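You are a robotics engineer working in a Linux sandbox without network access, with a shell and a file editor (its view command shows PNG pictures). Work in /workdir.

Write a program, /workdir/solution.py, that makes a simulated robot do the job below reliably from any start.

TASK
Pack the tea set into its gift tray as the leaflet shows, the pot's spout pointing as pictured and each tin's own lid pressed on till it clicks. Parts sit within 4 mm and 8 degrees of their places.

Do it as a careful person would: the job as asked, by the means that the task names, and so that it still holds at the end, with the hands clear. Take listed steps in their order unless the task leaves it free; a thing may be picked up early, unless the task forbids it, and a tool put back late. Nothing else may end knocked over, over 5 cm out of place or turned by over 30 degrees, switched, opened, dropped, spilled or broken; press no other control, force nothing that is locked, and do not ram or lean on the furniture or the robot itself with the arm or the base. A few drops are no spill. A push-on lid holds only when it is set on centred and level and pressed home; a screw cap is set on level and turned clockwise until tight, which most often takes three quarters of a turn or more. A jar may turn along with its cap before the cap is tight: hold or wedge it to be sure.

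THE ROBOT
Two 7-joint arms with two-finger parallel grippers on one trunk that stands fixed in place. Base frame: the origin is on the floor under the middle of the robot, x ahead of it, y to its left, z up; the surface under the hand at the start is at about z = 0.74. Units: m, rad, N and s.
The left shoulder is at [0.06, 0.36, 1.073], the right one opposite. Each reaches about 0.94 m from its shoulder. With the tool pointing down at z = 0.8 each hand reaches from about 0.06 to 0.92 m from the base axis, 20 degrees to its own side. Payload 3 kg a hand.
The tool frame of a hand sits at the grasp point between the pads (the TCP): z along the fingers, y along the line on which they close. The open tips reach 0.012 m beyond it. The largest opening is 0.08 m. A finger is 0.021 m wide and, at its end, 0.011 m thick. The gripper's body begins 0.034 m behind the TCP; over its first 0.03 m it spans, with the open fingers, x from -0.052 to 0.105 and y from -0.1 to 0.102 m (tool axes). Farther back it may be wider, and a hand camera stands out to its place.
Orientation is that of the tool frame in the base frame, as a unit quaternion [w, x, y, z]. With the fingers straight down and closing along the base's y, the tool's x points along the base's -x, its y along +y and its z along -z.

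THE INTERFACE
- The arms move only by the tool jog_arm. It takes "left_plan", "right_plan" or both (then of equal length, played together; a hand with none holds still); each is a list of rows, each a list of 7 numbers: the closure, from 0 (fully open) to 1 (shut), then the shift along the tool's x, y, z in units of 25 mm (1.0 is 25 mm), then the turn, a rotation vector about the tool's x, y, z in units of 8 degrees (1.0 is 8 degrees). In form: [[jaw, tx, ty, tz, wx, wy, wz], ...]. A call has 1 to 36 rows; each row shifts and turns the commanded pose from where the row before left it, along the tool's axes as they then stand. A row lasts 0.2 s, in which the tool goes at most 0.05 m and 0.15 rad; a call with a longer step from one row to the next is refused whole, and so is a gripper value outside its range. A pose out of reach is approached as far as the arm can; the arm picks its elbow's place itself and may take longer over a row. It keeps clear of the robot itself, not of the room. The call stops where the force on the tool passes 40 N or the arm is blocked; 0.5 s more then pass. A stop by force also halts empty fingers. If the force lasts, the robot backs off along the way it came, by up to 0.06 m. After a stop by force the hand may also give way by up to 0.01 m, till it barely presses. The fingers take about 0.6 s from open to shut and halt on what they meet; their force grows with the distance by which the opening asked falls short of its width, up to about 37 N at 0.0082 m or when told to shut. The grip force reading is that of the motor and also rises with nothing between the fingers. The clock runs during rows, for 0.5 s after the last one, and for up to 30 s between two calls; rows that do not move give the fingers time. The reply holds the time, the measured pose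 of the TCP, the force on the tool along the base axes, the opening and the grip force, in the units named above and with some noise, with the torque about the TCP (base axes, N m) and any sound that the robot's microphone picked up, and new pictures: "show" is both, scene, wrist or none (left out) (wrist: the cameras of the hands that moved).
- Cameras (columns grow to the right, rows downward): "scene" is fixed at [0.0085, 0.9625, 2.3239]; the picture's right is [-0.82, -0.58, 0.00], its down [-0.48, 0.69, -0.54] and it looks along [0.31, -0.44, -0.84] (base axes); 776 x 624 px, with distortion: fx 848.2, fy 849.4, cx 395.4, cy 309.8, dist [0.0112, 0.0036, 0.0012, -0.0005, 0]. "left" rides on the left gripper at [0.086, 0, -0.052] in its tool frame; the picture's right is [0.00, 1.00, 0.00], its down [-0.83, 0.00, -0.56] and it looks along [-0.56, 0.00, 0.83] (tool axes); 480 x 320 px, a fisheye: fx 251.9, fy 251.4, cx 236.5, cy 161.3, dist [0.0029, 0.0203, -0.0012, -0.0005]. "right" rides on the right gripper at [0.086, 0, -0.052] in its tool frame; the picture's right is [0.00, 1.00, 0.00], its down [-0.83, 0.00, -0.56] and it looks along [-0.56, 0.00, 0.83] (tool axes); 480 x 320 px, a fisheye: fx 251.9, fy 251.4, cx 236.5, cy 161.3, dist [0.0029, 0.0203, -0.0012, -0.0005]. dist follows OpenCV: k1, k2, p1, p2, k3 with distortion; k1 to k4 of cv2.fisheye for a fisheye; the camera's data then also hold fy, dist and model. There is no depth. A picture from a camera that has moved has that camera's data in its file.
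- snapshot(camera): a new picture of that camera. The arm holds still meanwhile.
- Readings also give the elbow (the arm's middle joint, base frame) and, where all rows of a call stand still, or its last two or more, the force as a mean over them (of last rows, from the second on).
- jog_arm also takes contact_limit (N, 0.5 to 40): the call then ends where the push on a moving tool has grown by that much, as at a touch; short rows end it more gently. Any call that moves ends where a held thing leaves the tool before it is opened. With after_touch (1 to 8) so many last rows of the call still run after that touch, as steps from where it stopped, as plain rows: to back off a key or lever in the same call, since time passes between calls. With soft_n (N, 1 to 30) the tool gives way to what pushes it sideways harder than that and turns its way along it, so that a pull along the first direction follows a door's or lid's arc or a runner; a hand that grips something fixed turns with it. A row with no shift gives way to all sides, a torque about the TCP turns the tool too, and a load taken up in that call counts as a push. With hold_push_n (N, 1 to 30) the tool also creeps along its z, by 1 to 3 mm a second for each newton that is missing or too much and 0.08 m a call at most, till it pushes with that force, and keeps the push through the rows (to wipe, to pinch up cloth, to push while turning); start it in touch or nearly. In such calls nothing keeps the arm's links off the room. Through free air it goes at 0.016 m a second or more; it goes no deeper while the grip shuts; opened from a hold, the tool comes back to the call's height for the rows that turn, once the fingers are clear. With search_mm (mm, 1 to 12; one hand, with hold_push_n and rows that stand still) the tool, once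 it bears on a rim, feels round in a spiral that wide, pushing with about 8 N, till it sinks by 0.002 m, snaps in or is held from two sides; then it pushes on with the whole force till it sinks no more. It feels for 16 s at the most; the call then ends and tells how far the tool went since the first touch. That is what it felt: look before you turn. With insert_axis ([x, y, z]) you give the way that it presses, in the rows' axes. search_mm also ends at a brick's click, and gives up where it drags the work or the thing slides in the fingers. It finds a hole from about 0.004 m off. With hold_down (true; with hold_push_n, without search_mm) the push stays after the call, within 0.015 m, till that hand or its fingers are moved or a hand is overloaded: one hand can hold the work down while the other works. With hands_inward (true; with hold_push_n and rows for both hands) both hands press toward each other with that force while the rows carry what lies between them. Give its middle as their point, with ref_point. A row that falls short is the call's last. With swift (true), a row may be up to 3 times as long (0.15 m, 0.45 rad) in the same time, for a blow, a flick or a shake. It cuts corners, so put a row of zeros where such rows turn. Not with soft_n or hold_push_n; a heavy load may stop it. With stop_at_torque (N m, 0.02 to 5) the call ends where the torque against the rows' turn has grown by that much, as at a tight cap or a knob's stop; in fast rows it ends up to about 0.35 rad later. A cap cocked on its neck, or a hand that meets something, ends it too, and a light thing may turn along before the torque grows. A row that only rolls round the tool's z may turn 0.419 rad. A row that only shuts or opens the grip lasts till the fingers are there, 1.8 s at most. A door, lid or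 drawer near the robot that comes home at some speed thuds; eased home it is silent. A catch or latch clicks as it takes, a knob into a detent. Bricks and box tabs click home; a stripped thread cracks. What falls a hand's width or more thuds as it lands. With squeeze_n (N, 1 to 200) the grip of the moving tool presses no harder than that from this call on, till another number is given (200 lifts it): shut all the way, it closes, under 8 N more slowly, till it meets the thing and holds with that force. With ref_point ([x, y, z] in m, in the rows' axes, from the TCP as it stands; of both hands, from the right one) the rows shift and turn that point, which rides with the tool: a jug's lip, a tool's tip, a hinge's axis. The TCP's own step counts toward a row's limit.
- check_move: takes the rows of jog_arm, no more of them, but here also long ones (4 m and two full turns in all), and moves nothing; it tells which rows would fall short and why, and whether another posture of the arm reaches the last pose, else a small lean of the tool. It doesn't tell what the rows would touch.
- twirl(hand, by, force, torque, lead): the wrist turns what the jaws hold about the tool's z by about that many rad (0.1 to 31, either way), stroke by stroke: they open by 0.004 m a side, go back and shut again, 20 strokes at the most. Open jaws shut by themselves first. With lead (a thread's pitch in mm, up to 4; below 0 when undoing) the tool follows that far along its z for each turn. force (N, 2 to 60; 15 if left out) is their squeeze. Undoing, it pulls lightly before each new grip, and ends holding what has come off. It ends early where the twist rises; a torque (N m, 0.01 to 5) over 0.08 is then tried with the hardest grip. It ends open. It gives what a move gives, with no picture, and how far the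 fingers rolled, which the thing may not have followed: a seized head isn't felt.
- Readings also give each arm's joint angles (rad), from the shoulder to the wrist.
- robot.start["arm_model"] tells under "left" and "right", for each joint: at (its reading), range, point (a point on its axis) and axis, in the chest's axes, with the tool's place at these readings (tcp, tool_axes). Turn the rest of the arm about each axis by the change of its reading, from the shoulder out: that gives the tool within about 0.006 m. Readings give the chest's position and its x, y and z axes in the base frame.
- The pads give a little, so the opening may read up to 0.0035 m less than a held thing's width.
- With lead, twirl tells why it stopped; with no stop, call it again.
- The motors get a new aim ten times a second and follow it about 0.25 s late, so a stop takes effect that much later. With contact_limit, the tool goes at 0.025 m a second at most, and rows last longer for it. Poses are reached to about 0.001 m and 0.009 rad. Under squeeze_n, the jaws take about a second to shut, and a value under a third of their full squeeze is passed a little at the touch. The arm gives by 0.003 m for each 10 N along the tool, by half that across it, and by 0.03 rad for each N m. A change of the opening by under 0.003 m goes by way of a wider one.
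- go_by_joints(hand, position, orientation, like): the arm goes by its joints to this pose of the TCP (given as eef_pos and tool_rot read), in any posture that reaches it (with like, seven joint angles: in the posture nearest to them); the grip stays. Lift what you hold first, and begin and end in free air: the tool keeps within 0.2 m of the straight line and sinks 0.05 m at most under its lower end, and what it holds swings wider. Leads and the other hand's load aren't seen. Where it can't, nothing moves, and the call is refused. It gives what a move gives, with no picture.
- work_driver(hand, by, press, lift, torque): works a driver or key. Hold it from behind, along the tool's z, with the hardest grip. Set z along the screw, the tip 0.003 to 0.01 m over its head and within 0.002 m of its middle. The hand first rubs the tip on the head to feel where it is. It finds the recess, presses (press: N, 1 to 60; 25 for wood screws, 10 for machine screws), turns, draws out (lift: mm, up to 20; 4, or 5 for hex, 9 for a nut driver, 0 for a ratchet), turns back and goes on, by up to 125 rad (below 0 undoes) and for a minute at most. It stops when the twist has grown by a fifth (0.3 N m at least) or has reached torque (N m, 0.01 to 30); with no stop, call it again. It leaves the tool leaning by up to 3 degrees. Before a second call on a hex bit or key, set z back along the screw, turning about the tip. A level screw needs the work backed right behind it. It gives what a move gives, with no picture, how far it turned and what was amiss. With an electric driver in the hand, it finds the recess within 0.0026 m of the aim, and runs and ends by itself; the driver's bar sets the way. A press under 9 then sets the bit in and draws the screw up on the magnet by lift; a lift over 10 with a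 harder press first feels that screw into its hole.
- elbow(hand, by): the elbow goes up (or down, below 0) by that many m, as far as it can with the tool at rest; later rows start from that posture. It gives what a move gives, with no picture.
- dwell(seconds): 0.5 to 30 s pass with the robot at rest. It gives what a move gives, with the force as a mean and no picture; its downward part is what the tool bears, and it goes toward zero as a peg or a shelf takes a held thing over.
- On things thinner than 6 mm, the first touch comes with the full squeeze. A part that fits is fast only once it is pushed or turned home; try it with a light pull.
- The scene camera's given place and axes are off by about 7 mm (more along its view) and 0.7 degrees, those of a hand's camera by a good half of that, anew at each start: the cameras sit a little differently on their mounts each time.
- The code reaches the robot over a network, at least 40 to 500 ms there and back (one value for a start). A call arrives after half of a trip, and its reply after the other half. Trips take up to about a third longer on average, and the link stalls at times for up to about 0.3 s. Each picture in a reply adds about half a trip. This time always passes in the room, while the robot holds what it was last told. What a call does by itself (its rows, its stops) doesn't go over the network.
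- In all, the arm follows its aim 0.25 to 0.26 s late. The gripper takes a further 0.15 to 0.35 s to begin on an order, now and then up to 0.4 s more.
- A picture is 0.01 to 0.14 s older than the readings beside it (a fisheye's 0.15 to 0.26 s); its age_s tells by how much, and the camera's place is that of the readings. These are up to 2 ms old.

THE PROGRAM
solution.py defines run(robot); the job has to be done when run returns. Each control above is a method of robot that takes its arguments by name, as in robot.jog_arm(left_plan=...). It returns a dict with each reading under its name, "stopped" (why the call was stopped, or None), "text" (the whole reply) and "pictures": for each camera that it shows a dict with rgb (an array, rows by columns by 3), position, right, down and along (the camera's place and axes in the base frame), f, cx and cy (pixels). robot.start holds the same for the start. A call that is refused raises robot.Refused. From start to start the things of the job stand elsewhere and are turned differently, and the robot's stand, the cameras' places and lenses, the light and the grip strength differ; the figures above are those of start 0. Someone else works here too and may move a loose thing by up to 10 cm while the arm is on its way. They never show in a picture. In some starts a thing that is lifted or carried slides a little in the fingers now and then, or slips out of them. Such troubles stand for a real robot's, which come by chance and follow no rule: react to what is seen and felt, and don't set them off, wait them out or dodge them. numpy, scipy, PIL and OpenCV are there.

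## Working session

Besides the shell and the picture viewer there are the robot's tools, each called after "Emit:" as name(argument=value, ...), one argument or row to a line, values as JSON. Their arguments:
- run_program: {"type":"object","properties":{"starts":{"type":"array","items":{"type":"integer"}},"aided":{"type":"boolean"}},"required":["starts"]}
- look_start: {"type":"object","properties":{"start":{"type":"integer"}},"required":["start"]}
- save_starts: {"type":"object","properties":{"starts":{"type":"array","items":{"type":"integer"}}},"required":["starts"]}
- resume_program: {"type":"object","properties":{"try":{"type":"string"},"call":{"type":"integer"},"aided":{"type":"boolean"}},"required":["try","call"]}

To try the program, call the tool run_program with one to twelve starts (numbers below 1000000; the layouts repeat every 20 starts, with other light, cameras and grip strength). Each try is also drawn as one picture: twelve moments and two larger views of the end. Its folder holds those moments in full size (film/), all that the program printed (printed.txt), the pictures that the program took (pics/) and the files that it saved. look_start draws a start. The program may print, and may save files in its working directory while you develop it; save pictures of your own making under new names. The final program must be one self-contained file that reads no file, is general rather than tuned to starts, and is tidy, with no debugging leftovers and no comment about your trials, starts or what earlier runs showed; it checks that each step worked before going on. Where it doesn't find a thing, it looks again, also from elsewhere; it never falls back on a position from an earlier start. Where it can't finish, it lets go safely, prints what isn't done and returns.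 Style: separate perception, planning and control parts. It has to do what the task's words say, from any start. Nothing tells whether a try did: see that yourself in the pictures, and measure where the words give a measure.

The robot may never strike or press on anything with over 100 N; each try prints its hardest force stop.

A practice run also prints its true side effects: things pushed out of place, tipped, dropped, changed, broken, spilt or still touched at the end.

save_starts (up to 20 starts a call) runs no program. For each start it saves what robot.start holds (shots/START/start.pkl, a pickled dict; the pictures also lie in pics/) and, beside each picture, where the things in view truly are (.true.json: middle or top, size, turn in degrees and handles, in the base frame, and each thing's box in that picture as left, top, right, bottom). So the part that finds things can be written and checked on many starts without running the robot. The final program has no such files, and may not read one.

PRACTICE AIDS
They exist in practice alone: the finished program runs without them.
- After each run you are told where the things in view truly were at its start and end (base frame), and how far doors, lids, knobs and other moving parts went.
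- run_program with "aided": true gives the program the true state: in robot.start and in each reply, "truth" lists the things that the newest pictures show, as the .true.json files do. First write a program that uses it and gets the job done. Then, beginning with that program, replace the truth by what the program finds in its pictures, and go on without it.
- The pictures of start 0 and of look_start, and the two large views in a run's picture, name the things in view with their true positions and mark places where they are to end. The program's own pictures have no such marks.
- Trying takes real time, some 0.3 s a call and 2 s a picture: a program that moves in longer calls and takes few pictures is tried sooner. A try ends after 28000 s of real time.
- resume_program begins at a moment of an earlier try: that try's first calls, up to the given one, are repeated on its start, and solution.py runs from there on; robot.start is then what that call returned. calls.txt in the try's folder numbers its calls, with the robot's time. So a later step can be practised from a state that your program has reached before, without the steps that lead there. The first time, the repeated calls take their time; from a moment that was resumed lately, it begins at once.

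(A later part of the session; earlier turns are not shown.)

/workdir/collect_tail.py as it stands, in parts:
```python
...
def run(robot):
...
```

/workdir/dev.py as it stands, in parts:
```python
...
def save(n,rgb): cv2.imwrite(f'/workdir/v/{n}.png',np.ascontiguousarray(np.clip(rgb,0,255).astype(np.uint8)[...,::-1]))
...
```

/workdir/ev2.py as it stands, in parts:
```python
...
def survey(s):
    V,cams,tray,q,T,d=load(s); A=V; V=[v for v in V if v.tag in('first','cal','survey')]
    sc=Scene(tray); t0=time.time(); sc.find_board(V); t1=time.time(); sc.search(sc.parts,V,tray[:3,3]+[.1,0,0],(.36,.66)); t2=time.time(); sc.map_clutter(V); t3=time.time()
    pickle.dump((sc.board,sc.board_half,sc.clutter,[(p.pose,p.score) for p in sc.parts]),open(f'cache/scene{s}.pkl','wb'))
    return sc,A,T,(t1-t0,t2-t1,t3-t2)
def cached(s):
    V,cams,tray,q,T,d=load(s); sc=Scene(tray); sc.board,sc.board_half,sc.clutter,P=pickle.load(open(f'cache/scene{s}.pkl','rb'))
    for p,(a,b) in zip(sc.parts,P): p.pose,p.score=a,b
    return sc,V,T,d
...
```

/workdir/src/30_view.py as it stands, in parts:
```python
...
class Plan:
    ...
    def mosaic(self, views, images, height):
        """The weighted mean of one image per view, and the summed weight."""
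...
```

```bash
cd /workdir; cat src/50_kin.py src/70_arm.py collect_tail.py; cat ev2.py dev.py lib.py
```

```text
# ======================================================================================
# Planning: reach
# ======================================================================================

DOWN = np.diag([-1.0, 1.0, -1.0])  # fingers down, closing along y, the camera on the robot's side


def attitude(heading, pitch=0.0):
    """The tool's axes at that heading; a positive pitch raises the camera's side of the hand."""
    return turn("z", heading) @ turn("y", pitch) @ DOWN


def lean_and_heading(rotation):
    """Splits the tool's axes into a lean from straight down (a rotation vector) and a heading."""
    lean = swing(-UP, rotation[:, 2])
    return Rotation.from_matrix(lean).as_rotvec(), heading_of(-(lean.T @ rotation)[:, 0])


class Kinematics:
    """The arm's joints, for judging reach and the room that its wrist needs."""

    def __init__(self, start, hand):
        model = start["arm_model"][hand]
        chest = pose_of(np.array(start["chest axes"], float).T, start["chest position"])
        self.side = 1 if hand == "left" else -1
        self.zero = np.array(model["at"])
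        self.limits = np.array(model["range"]).T
        self.points = apply(chest, np.array(model["point"]))
        self.axes = unit(np.array(model["axis"]) @ chest[:3, :3].T)
        self.tool = chest @ pose_of(Rotation.from_matrix(np.array(model["tool_axes"]).T).as_matrix(), model["tcp"])
        self.shoulder = self.points[0]

    def roll(self, pose):
        """The hand's heading, unwound to lie within the travel of the last joint."""
        middle = heading_of(pose[:3, 3] - self.shoulder) - 45 * self.side
        return middle + wrapped(lean_and_heading(pose[:3, :3])[1] - middle)

    def glide(self, start, goal):
        """Poses from start to goal along a straight line, with the hand rolling the way its joint allows."""
        (lean0, _), (lean1, _) = lean_and_heading(start[:3, :3]), lean_and_heading(goal[:3, :3])
        roll0, roll1 = self.roll(start), self.roll(goal)
        count = 1 + int(max(abs(roll1 - roll0), np.degrees(np.linalg.norm(lean1 - lean0))) / 36)
        return [pose_of(Rotation.from_rotvec(lean0 + t * (lean1 - lean0)).as_matrix()
                        @ attitude(roll0 + t * (roll1 - roll0)), start[:3, 3] + t * (goal[:3, 3] - start[:3, 3]))
                for t in np.arange(1, count + 1) / count]

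    def forward(self, joints):
        """For rows of joint angles: the tool's poses, and each joint's axis and a point on it."""
        rotation, shift = np.tile(np.eye(3), (len(joints), 1, 1)), np.zeros((len(joints), 3))
        axes, points = [], []
        for axis, point, angle in zip(self.axes, self.points, (joints - self.zero).T):
            axes.append(rotation @ axis)
            points.append(rotation @ point + shift)
            rotation = rotation @ Rotation.from_rotvec(angle[:, None] * axis).as_matrix()
            shift = points[-1] - rotation @ point
        tools = np.tile(np.eye(4), (len(joints), 1, 1))
        tools[:, :3, :3], tools[:, :3, 3] = rotation @ self.tool[:3, :3], rotation @ self.tool[:3, 3] + shift
        return tools, np.stack(axes, 1), np.stack(points, 1)

    def solve(self, poses):
        """For each pose, with the elbow up: the angle (rad) that the tightest joint has left, and the wrist's place.

        The angle is negative where the pose is out of reach.
        """
        poses = np.asarray(poses)
        bearing = np.radians([heading_of(pose[:3, 3] - self.shoulder) for pose in poses])
        joints = np.tile([0, 0.4, 0, 1.9, 0, 0.85, 0], (len(poses), 1))
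        joints[:, 0] = -self.side * bearing
        joints[:, 6] = self.side * (np.radians([self.roll(pose) for pose in poses]) - bearing)
        for _ in range(30):
            tools, axes, points = self.forward(joints)
            spin = Rotation.from_matrix(poses[:, :3, :3] @ tools[:, :3, :3].transpose(0, 2, 1)).as_rotvec()
            miss = np.c_[poses[:, :3, 3] - tools[:, :3, 3], 0.3 * spin]
            columns = np.dstack([np.cross(axes, tools[:, None, :3, 3] - points), 0.3 * axes])
            columns *= np.array([1, 1, 0.4, 1, 1, 1, 1])[:, None]
            gram = columns.transpose(0, 2, 1) @ columns + 2e-4 * np.eye(6)
            step = (columns @ np.linalg.solve(gram, miss[..., None]))[..., 0] * [1, 1, 0.4, 1, 1, 1, 1]
            joints = joints + step / np.maximum(1, abs(step).max(1, keepdims=True) / 0.35)
            joints[:, 3] = np.maximum(joints[:, 3], self.STRETCHED)
        room = np.minimum(joints - self.limits[0], self.limits[1] - joints)
        room[:, 3] = np.minimum(room[:, 3], joints[:, 3] - self.STRETCHED)
        room[:, 5] = np.minimum(room[:, 5], joints[:, 5])
        return np.where(np.linalg.norm(miss, axis=1) < 2 * MM, room.min(1), -1.0), points[:, 5]

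    STRETCHED = 0.47


# ======================================================================================
# Control: one arm
# ======================================================================================

class Setback(Exception):
    """A step that did not go as planned; the job goes on from a fresh look."""


class Slipped(Setback):
    pass


class Bumped(Setback):
    pass


class OutOfReach(Setback):
    pass


class Arm:
    """Moves one hand along poses and keeps its latest readings."""

    SHIFT_UNIT, TURN_UNIT, MOST_ROWS, OPENING = 0.025, np.radians(8), 36, 0.08
    FAST, CAREFUL, CREEP = 0.04, 0.008, 0.0012  # metres per row

    def __init__(self, robot, hand):
        self.robot, self.hand = robot, hand
        self.reply = robot.start
        self.jaw = 0.0
        self.body = Kinematics(robot.start, hand)
        self.camera = Camera(inverse(self.pose) @ given_pose(robot.start["pictures"][hand]))

    def reading(self, name):
        return self.reply[f"{self.hand}_{name}"]

    @property
    def pose(self):
        w, x, y, z = self.reading("tool_rot")
        return pose_of(Rotation.from_quat([x, y, z, w]).as_matrix(), self.reading("eef_pos"))

    @property
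    def width(self):
        return self.reading("grip_width")

    def _rows(self, path, stride, swivel=0.13):
        rows, here = [], self.pose
        for goal in path:
            rotation, shift = here[:3, :3], goal[:3, 3] - here[:3, 3]
            spin = Rotation.from_matrix(rotation.T @ goal[:3, :3]).as_rotvec()
            count = int(np.ceil(max(np.linalg.norm(shift) / stride, np.linalg.norm(spin) / swivel, 1e-6)))
            for _ in range(count):
                rows.append([self.jaw, *rotation.T @ shift / count / self.SHIFT_UNIT, *spin / count / self.TURN_UNIT])
                rotation = rotation @ Rotation.from_rotvec(spin / count).as_matrix()
            here = goal
        return [[float(value) for value in row] for row in rows]

    def _still(self, count):
        return [[float(self.jaw), 0.0, 0.0, 0.0, 0.0, 0.0, 0.0]] * count

    def _play(self, rows, **options):
        """Runs the rows. Returns whether they ended at a touch, and raises a Setback on any other stop."""
        for first in range(0, len(rows), self.MOST_ROWS):
            self.reply = self.robot.jog_arm(**{f"{self.hand}_plan": rows[first:first + self.MOST_ROWS]}, **options)
            reason = self.reply["stopped"]
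            if reason is None:
                continue
            if "as much as was asked" in reason:
                return True
            raise (Slipped if "left the tool" in reason else Bumped)(reason.split(";")[0])
        return False

    def can_follow(self, path):
        rows = self._rows(path, stride=1.0, swivel=1.0)
        try:
            text = self.robot.check_move(**{f"{self.hand}_plan": rows})["text"]
        except self.robot.Refused:
            return False
        return "fall short" not in text

    def follow(self, path, stride=FAST, settle=0):
        self._play(self._rows(path, stride) + self._still(settle))
        miss = inverse(path[-1]) @ self.pose
        if np.linalg.norm(miss[:3, 3]) > 0.012 or Rotation.from_matrix(miss[:3, :3]).magnitude() > 0.08:
            raise OutOfReach(f"the {self.hand} hand fell short of its aim")

    def look(self):
        return View(self.robot.snapshot(camera=self.hand)["pictures"][self.hand], self.camera, self.width)

import pickle
def camera_pose(arm, eye, heading, pitch):
    R=attitude(heading,pitch); return pose_of(R, np.asarray(eye)-R@arm.camera.mount[:3,3])
def aim(arm,target,dist,heading,pitch):
    R=attitude(heading,pitch); return camera_pose(arm,np.asarray(target)-R@arm.camera.mount[:3,2]*dist,heading,pitch)
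def run(robot):
    arms={h:Arm(robot,h) for h in HANDS}; log=[]
    snap=robot.snapshot
    def view(arm,pose,tag):
        try: arm.follow(arm.body.glide(arm.pose,pose),settle=2)
        except OutOfReach as e: print(tag,e,pose[:3,3].round(2),arm.body.solve([pose])[0])
        r=robot.snapshot(camera=arm.hand); p=r['pictures'][arm.hand]
        log.append(dict(tag=tag,hand=arm.hand,pic=p,width=arm.width,truth=r.get('truth'),joints=arm.reading('joint angles'),pose=arm.pose))
        return View(p,arm.camera,arm.width)
    def park(arm): arm.follow(arm.body.glide(arm.pose,pose_of(attitude(30*arm.body.side),(0.32,0.7*arm.body.side,1.1))))
    L,R=arms['left'],arms['right']
    park(R)
    V=[view(L,camera_pose(L,(0.38,y,1.16),0,15),'first') for y in (0.25,0.0)]
    tray=spot_tray(V,TRAY_TOP); tray,q=fit_tray(V,tray,(10,6,4,3)); c=tray[:3,3]; print(c.round(3),round(heading_of(tray[:3,0]),1),round(q,2))
    for arm in (L,R):
        s=arm.body.side; t=c+[0,0.06 if s>0 else -0.09,0]
        for heading,pitch,d in ((0,-5,.18),(60,10,.22),(-60,25,.24),(-125,5,.2)):
            view(arm,aim(arm,t,d,heading*s,pitch),'cal')
        ys=(0.02,0.22,0.42) if s>0 else (-0.12,-0.30,-0.48)
        for y in ys: view(arm,camera_pose(arm,c+[0.04,y,0.28],0,3),'survey')
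        for y in ys[::-1][:2]: view(arm,camera_pose(arm,c+[-0.06,y,0.28],0,25),'survey')
        seen={}
        for e in log:
            for t in e['truth'] or []: seen[(t['name'],round(t['centre'][0],2),round(t['centre'][1],2))]=t
        for t in seen.values():
            p=np.array(t['centre'])
            if t.get('tilt',0)>7 and (p[1]>c[1])==(s>0) and 'board' not in t['name']:
                b=heading_of(p-arm.body.shoulder)
                for heading,pitch in ((b-40,10),(b+40,10)):
                    view(arm,aim(arm,p,0.18,heading,pitch),'close')
        if s<0:
            view(arm,camera_pose(arm,c+[0.1,-0.04,0.25],0,-5),'leaflet')
            view(arm,camera_pose(arm,c+[0.22,-0.04,0.17],0,-8),'leaflet')
            view(arm,camera_pose(arm,c+[0.1,-0.04,0.25],0,-5),'leaflet')
        park(arm)
    pickle.dump(dict(log=log,start={k:v for k,v in robot.start.items()}),open('log.pkl','wb'))
from ev1 import *
TN={'pot':'small clay pot','lid of the pot':'small clay pot lid','jug':'cream sharing jug','scoop':'bamboo leaf scoop','tortoise':'clay tortoise',**{f'{c} tin':f'small {c} tin' for c in('red','green','black')},**{f'lid of the {c} tin':f'{c} tin lid' for c in('red','green','black')}}
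def tname(p): return TN.get(p.name) or p.name.split('(')[1][:-1]+' tasting cup'
def short(p): return p.name.replace('lid of the ','L-').replace(' tin','T').replace(' ','')[:9]
def truth_of(p,T):
    tt=[t for t in T if t['name']==tname(p)]
    return min(tt,key=lambda t:np.linalg.norm(p.middle-t['centre'])) if tt else None
def survey(s):
    V,cams,tray,q,T,d=load(s); A=V; V=[v for v in V if v.tag in('first','cal','survey')]
    sc=Scene(tray); t0=time.time(); sc.find_board(V); t1=time.time(); sc.search(sc.parts,V,tray[:3,3]+[.1,0,0],(.36,.66)); t2=time.time(); sc.map_clutter(V); t3=time.time()
    pickle.dump((sc.board,sc.board_half,sc.clutter,[(p.pose,p.score) for p in sc.parts]),open(f'cache/scene{s}.pkl','wb'))
    return sc,A,T,(t1-t0,t2-t1,t3-t2)
def cached(s):
    V,cams,tray,q,T,d=load(s); sc=Scene(tray); sc.board,sc.board_half,sc.clutter,P=pickle.load(open(f'cache/scene{s}.pkl','rb'))
    for p,(a,b) in zip(sc.parts,P): p.pose,p.score=a,b
    return sc,V,T,d
if __name__=='__main__':
  for s in map(int,sys.argv[1:]):
    sc,V,T,tm=survey(s); out=[]
    for p in sc.parts:
        if p.pose is None: out.append(short(p)+' MISSING'); continue
        t=truth_of(p,T)
        if t is None: out.append('%s %.2f t%.0f'%(short(p),p.score,tilt_of(p.pose))); continue
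        e=np.linalg.norm(p.middle-t['centre'])/MM; dt=tilt_of(p.pose)-t.get('tilt',0); y=wrapped(heading_of(p.pose[:3,0])-t['yaw'],p.shape.period) if p.shape.period and p.name!='jug' else 0
        if e>4.5 or abs(dt)>7 or abs(y)>10 or p.score<.52: out.append('%s %.2f e%.0f t%.0f/%d y%.0f'%(short(p),p.score,e,tilt_of(p.pose),t.get('tilt',0),y))
    print(s,'%.0f/%.0f/%.0fs'%tm,'board',(apply(inverse(sc.tray),sc.board[:3,3])[:2]/MM).round().tolist(),(np.sort(sc.board_half)/MM).round().tolist(),'|','; '.join(out),flush=True)
from lib import *
import pickle,glob,time,os
from montage import montage
MOUNT=None
def rawlog(s): return pickle.load(open(glob.glob(f'/workdir/runs/00[678]_start{s}')[0]+'/log.pkl','rb'))
def cameras_of(start):
    cams={}
    for h in HANDS:
        w,x,y,z=start[h+'_tool_rot']; P=pose_of(Rotation.from_quat([x,y,z,w]).as_matrix(),start[h+'_eef_pos'])
        cams[h]=Camera(inverse(P)@given_pose(start['pictures'][h]))
    return cams
def load(s,fresh=False):
    d=rawlog(s); cams=cameras_of(d['start']); f=f'/workdir/cache/cal{s}.pkl'
    def mk(es):
        V=[]
        for e in es:
            v=View(e['pic'],cams[e['hand']],e['width']); v.tag=e['tag']; v.hand=e['hand']; V.append(v)
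        return V
    if fresh or not os.path.exists(f):
        V=mk([e for e in d['log'] if e['tag'] in('first','cal')])
        F=[v for v in V if v.tag=='first']
        tray=spot_tray(F,TRAY_TOP); tray,q0=fit_tray(F,tray,(10,6,4,3))
        q=[]; t0=tray
        for h in HANDS[::-1]:
            tray,qq=fit_tray([v for v in V if v.hand==h and v.tag=='cal'],t0,(14,10,7,5,3,2,2,1.5),calibrate=True); q.append((round(qq,2),((tray[:3,3]-[.395,.005,.77]+.025)%.05/MM-25).round(1).tolist(),round(heading_of(tray[:3,0])+90,2)))
            cams[h].grey=board_grey([v for v in V if v.hand==h],tray)
        pickle.dump((tray,q,{h:(c.error,c.grey) for h,c in cams.items()}),open(f,'wb'))
    tray,q,c=pickle.load(open(f,'rb'))
    for h in HANDS: cams[h].error,cams[h].grey=c[h]
    V=mk(d['log'])
    T={}
    for e in d['log']:
        for t in e['truth'] or []: T[(t['name'],round(t['centre'][0],2),round(t['centre'][1],2))]=t
    return V,cams,tray,q,list(T.values()),d
def save(n,rgb): cv2.imwrite(f'/workdir/v/{n}.png',np.ascontiguousarray(np.clip(rgb,0,255).astype(np.uint8)[...,::-1]))
if __name__=='__main__':
    for s in map(int,sys.argv[1:]):
        t=time.time(); V,cams,tray,q,T,d=load(s,True)
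        print(s,q)
"""dev: loads src/*.py into one namespace"""
import glob,sys
_src=''
for _f in sorted(glob.glob('/workdir/src/*.py')):
    exec(compile(open(_f).read(),_f,'exec'),globals())
```

```bash
cd /workdir; cat /tmp/a.txt /tmp/b.txt; cat ev1.py; cat runs/008_start12/calls.txt | tail -5
```

```text
0 3/78/2s board [1.0, 39.0] [177.0, 408.0] | jug 0.42 e4 t0/0 y0; L-redT 0.86 e7 t0/0 y0; L-blackT 0.84 t0; tortoise 0.64 e17 t153/0 y73
1 2/56/3s board [2.0, 39.0] [179.0, 408.0] | pot 0.56 e4 t0/0 y179; greenT 0.59 e5 t0/0 y-1; L-redT 0.87 e8 t0/0 y0; L-greenT 0.83 e8 t0/22 y0; L-blackT 0.81 t0; tortoise 0.71 e16 t123/0 y139; cup4(blue 0.71 e3 t57/67 y0
2 3/47/3s board [0.0, 39.0] [175.0, 407.0] | blackT 0.59 e5 t89/90 y0; L-redT 0.67 e4 t0/38 y0; L-blackT 0.88 t0
3 2/61/3s board [3.0, 37.0] [177.0, 409.0] | L-redT 0.88 e6 t0/0 y0; L-blackT 0.70 t0; cup3(blue 0.76 e5 t0/0 y0
4 3/42/3s board [-0.0, 39.0] [178.0, 408.0] | redT 0.43 e4 t0/0 y3; L-redT 0.87 e5 t0/0 y0; L-blackT 0.79 t19
5 2/47/3s board [1.0, 41.0] [177.0, 408.0] | pot 0.70 e5 t0/0 y-179; greenT 0.60 e2 t0/0 y-26; L-redT 0.86 e10 t0/0 y0; L-blackT 0.63 t0; cup4(blue 0.62 e7 t0/0 y0
6 2/56/3s board [2.0, 40.0] [177.0, 408.0] | L-redT 0.83 e5 t29/29 y0; L-blackT 0.67 t0
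7 2/49/3s board [3.0, 40.0] [177.0, 409.0] | L-redT 0.89 e7 t0/0 y0; L-blackT 0.80 t0
8 3/59/3s board [2.0, 40.0] [177.0, 408.0] | greenT 0.61 e5 t0/0 y3; L-redT 0.91 e6 t0/0 y0; L-blackT 0.83 t0; tortoise 0.67 e18 t168/0 y38; cup3(blue 0.77 e5 t0/0 y0
9 2/65/3s board [2.0, 40.0] [177.0, 408.0] | blackT 0.53 e2 t0/0 y54; L-redT 0.91 e5 t0/0 y0; L-blackT 0.76 t0; cup3(blue 0.74 e6 t0/0 y0; cup4(blue 0.62 e7 t0/0 y0; cup6(gree 0.65 e5 t17/0 y0
11 3/63/3s board [1.0, 41.0] [177.0, 408.0] | L-redT 0.80 e5 t24/24 y0; L-greenT 0.66 e7 t0/29 y0; L-blackT 0.68 t0; tortoise 0.60 e15 t163/25 y135
12 2/41/2s board [2.0, 40.0] [177.0, 408.0] | blackT 0.63 e5 t88/90 y6; L-blackT 0.86 t0; tortoise 0.72 e17 t148/0 y122; cup3(blue 0.72 e5 t0/0 y0; cup4(blue 0.66 e5 t0/0 y0
13 2/38/3s board [0.0, 40.0] [177.0, 406.0] | L-pot 0.71 e1 t0/8 y0; L-greenT 0.67 e6 t0/29 y0; L-blackT 0.86 t0; cup4(blue 0.64 e6 t0/0 y0
14 2/60/3s board [2.0, 39.0] [175.0, 408.0] | pot 0.67 e2 t0/0 y-179; L-greenT 0.75 e4 t0/27 y0; L-blackT 0.72 t29; cup5(whit 0.62 e2 t57/65 y0
15 2/62/2s board [2.0, 39.0] [178.0, 409.0] | pot 0.66 e3 t0/0 y-179; redT 0.51 e2 t0/0 y10; greenT 0.41 e6 t87/90 y-0; blackT 0.48 e1 t0/0 y0; L-blackT 0.84 t0; cup4(blue 0.74 e5 t0/0 y0
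16 2/62/3s board [2.0, 39.0] [178.0, 409.0] | pot 0.49 e3 t94/26 y-13; redT 0.51 e3 t0/0 y-4; greenT MISSING; L-redT 0.87 e7 t0/0 y0; L-greenT 0.73 e416 t88/0 y0; L-blackT 0.70 t21; cup3(blue 0.67 e6 t0/0 y0; cup4(blue 0.63 e7 t0/0 y0; cup6(gree 0.70 e5 t0/0 y0
17 3/63/3s board [2.0, 37.0] [177.0, 408.0] | redT 0.48 e4 t89/90 y-2; greenT 0.51 e2 t0/0 y-57; L-redT 0.85 e6 t0/0 y0; L-blackT 0.82 t0; tortoise 0.62 e14 t121/0 y153
18 3/67/3s board [0.0, 40.0] [177.0, 407.0] | L-blackT 0.70 t34; tortoise 0.58 e11 t111/26 y117; cup4(blue 0.70 e5 t0/0 y0; cup5(whit 0.56 e5 t0/0 y0
19 3/46/3s board [2.0, 39.0] [176.0, 408.0] | redT 0.50 e6 t90/90 y-7; L-blackT 0.87 t0
20 2/72/3s board [2.0, 40.0] [177.0, 408.0] | jug MISSING; blackT 0.55 e1 t0/0 y-26; L-redT 0.85 e8 t0/0 y0; L-blackT 0.82 t0; tortoise 0.63 e17 t150/0 y-9
from col1 import *
def draw(v,solids,scale=2):
    im=np.clip(cv2.resize(v.balanced*120,None,fx=scale,fy=scale,interpolation=cv2.INTER_CUBIC),0,255).astype(np.uint8)
    for s in solids:
        if s.pose is None: continue
        p=s.shape.outline(apply(inverse(s.pose),v.eye))[0]
        for a in (v.project(apply(s.pose,p))+.5)*scale-.5: cv2.circle(im,tuple(int(round(x)) for x in a),0,(0,255,255),-1)
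    return im
def crop(v,solids,point,half=.05,size=240):
    c=v.project(point); r=half*v.focal[0]/np.linalg.norm(v.eye-point); k=size/2/r
    M=np.array([[k,0,size/2-k*c[0]],[0,k,size/2-k*c[1]]])
    im=np.clip(cv2.warpAffine(v.balanced*130,M,(size,size),flags=cv2.INTER_CUBIC),0,255).astype(np.uint8)
    for s in solids:
        if s.pose is None: continue
        p=s.shape.outline(apply(inverse(s.pose),v.eye))[0]
        for a in v.project(apply(s.pose,p))@M[:,:2].T+M[:,2]: cv2.circle(im,tuple(int(round(x)) for x in a),0,(0,255,255),-1)
    return im
if __name__=='__main__':
  for s in map(int,sys.argv[1:]):
    V,cams,tray,q,T,d=load(s); V=[v for v in V if v.tag in('first','cal','survey')]
    t0=time.time(); plan=Plan(tray[:3,3]+[.1,0,0],np.array([.36,.66]),3*MM); col,w=colour_map(plan,V,.768); print('start',s,'map %.1fs'%(time.time()-t0))
    for name,sh in SH.items():
        t0=time.time(); out=[]
        for p in likely_places(sh,plan,col,6):
            W=best_views(V,np.r_[p,.765],4)
            if not W: continue
            f=resolve(sh,p,W,.749); tt=[t for t in T if t['name']==name and np.linalg.norm(np.array(t['centre'][:2])-p)<.03]
            g=resolve(sh,p,W,.749,tipped=True) if (tt and tt[0].get('tilt',0)>3) else None
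            o='%.2f'%f.score+('/%.2f'%g.score if g else '')
            if tt:
                b=g if g and g.score>f.score else f
                o+='*' if b.pose is None else '*(e%.0f t%.0f/%d%s)'%(np.linalg.norm(b.middle-tt[0]['centre'])/MM,tilt_of(b.pose),tt[0].get('tilt',0),' y%.0f'%wrapped(heading_of(b.pose[:3,0])-tt[0]['yaw'],sh.period) if sh.period else '')
            out.append(o)
        print('  %-20s'%name,' '.join(out),'%.1fs'%(time.time()-t0))
49 84.4 s jog_arm
50 84.4 s snapshot
51 86.2 s jog_arm
52 86.3 s snapshot
53 91.2 s jog_arm
```

```bash
cd /workdir; df -h . | tail -1; du -sh runs cache; ls runs/005_start13/pics | head -8; ls runs/005_start13; cat runs/005_start13/pics/$(ls runs/005_start13/pics | grep json | sed -n 5p) | head -c 700; echo; grep -n "contact_limit\|squeeze" *.py | grep -v solution | head; head -c 2500 runs/005_start13/printed.txt
```

```text
/dev/vda        252G  2.1G   80G   3% /
610M	runs
44M	cache
000_left.json
000_left.png
000_right.json
000_right.png
000_scene.json
000_scene.png
017_left.json
017_left.png
calls.txt
film
film.png
log.pkl
pics
printed.txt
solution.py
{"position": [0.066, 0.9847, 1.2222], "right": [-0.851, -0.5252, 0.0], "down": [-0.2289, 0.3708, -0.9], "along": [0.4727, -0.7659, -0.4358], "f": 743.6, "cx": 395.4, "cy": 309.8, "fy": 744.7, "dist": [0.0112, 0.0036, 0.0012, -0.0005, 0], "model": "radial", "age_s": 0.019}
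    stopped in row 26 (left hand): the force on the tool changed by as much as was asked; the commanded pose now lies on the row's line, as far along as the tool got ["stopped in row 26 (left hand): the force on the tool changed by as much as was asked; the commanded pose now lies on the row's line, as far along as the tool got"]
tilt 50 0.01629999999999998 [0.0, -0.8, -0.1] [-0.02, 0.04, -0.03] [0.045, 0.323, 0.07, 2.63, 1.513, 0.846, 0.251]
    stopped in row 22 (left hand): the force on the tool changed by as much as was asked; the commanded pose now lies on the row's line, as far along as the tool got ["stopped in row 22 (left hand): the force on the tool changed by as much as was asked; the commanded pose now lies on the row's line, as far along as the tool got"]
tilt 60 0.022399999999999975 [-0.2, 0.2, 0.5] [0.03, 0.0, 0.0] [0.005, 0.37, 0.019, 2.609, 1.492, 1.038, 0.188]
    stopped in row 15 (left hand): the force on the tool changed by as much as was asked; the commanded pose now lies on the row's line, as far along as the tool got ["stopped in row 15 (left hand): the force on the tool changed by as much as was asked; the commanded pose now lies on the row's line, as far along as the tool got"]
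tilt 75 0.0393 [0.4, -0.4, 0.1] [0.02, -0.02, 0.01] [-0.066, 0.463, -0.028, 2.562, 1.45, 1.335, 0.12]
    stopped in row 27 (left hand): the force on the tool passed its limit at 40 N (the readings are from after the stop); the commanded pose is now the measured one ['stops so far: 1, the hardest at 40 N', 'stopped in row 27 (left hand): the force on the tool passed its limit at 40 N (the readings are from after the stop); the commanded pose is now the measured one']
tilt -30 0.016199999999999992 [1.3, -0.2, -0.3] [0.03, 0.01, -0.02] [0.609, 0.258, -0.239, 2.653, 1.538, 0.546, -2.656]
    None ['stops so far: 1, the hardest at 40 N']
    None ['stops so far: 1, the hardest at 40 N']
    None ['stops so far: 1, the hardest at 40 N']
    stopped in row 19 (left hand): the force on the tool changed by as much as was asked; the commanded pose now lies on the row's line, as far along as the tool got ['stops so far: 1, the hardest at 40 N', "stopped in row 19 (left hand): the force on the tool changed by as much as was asked; the commanded pose now lies on the row's line, as far along as the tool got"]
tilt -45 0.033499999999999974 [-0.1, -0.7, 0.5] [0.05, 0.02, 0.04] [0.569, 0.246, -0.351, 2.667, 1.576, 0.843, -2.8]
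    None ['stops so far: 1, the hardest at 40 
```

```bash
cd /workdir; export OMP_NUM_THREADS=1 OPENBLAS_NUM_THREADS=1; cat > prof.py <<'E'
from ev2 import *
import cProfile,pstats
cProfile.run('survey(0)','/tmp/p.out'); pstats.Stats('/tmp/p.out').sort_stats('cumtime').print_stats(28)
E
python prof.py | cut -c1-150 | tail -34
```

```text
   Ordered by: cumulative time
   List reduced from 464 to 28 due to restriction <28>

   ncalls  tottime  percall  cumtime  percall filename:lineno(function)
        1    0.000    0.000   97.505   97.505 {built-in method builtins.exec}
        1    0.004    0.004   97.505   97.505 <string>:1(<module>)
        1    0.001    0.001   97.501   97.501 /workdir/ev2.py:8(survey)
        1    0.001    0.001   91.673   91.673 /workdir/src/40_scene.py:87(search)
       22    0.008    0.000   90.533    4.115 /workdir/src/40_scene.py:105(_fits)
      115    0.115    0.001   89.774    0.781 /workdir/src/35_fit.py:172(resolve)
     2141    0.828    0.000   45.800    0.021 /workdir/src/35_fit.py:110(agreement)
     9384    1.153    0.000   38.212    0.004 /workdir/src/35_fit.py:38(__init__)
       95    0.033    0.000   34.255    0.361 /workdir/src/35_fit.py:158(best_spin)
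    18154    7.986    0.000   29.359    0.002 /workdir/src/20_shapes.py:150(outline)
      356    0.588    0.002   22.438    0.063 /workdir/src/35_fit.py:77(fit_shape)
     1333    1.766    0.001   20.866    0.016 /workdir/src/35_fit.py:136(slide)
    36669   10.877    0.000   20.327    0.001 /workdir/src/20_shapes.py:137(blocks)
     8770    0.581    0.000   18.797    0.002 /workdir/src/35_fit.py:101(fringe)
     9384    2.071    0.000   12.373    0.001 /workdir/src/35_fit.py:50(_edges)
    47144    3.529    0.000    9.553    0.000 /workdir/src/30_view.py:88(project)
    95195    1.556    0.000    9.545    0.000 /workdir/src/30_view.py:33(sample)
     8770    2.184    0.000    8.144    0.001 /workdir/src/20_shapes.py:169(face)
   399656    7.540    0.000    7.540    0.000 {method 'reduce' of 'numpy.ufunc' objects}
    26924    2.552    0.000    7.422    0.000 /workdir/src/30_view.py:81(share)
   129102    1.978    0.000    6.071    0.000 /workdir/src/00_head.py:29(unit)
        3    0.261    0.087    5.883    1.961 /workdir/src/35_fit.py:198(colour_map)
    38608    0.462    0.000    4.521    0.000 /workdir/src/30_view.py:108(sees)
   155064    0.328    0.000    4.497    0.000 {method 'sum' of 'numpy.ndarray' objects}
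   119412    0.221    0.000    4.437    0.000 {method 'clip' of 'numpy.ndarray' objects}
```

```bash
cd /workdir; export OMP_NUM_THREADS=1 OPENBLAS_NUM_THREADS=1; cat > t6.py <<'E'
from ev2 import *
ims=[]
for s in map(int,sys.argv[1:]):
    sc,V,T,d=cached(s); V=[v for v in V if v.tag in('first','cal','survey')]
    m,w=sc.plan.mosaic(V,[v.balanced for v in V],.745); im=np.clip(m*120,0,255).astype(np.uint8).copy()
    for lv,c in((0.001,(255,255,0)),(0.039,(255,0,255)),(0.1,(0,255,255))):
        e=(sc.clutter>lv); e=e&~ndimage.binary_erosion(e); im[e]=c
    ims.append(im[::-1,::-1])
save('clut',np.vstack([np.hstack(ims[i:i+2]) for i in range(0,len(ims),2)]))
E
python t6.py 0 3 10 15 16 19
```

```text
(no output)
```

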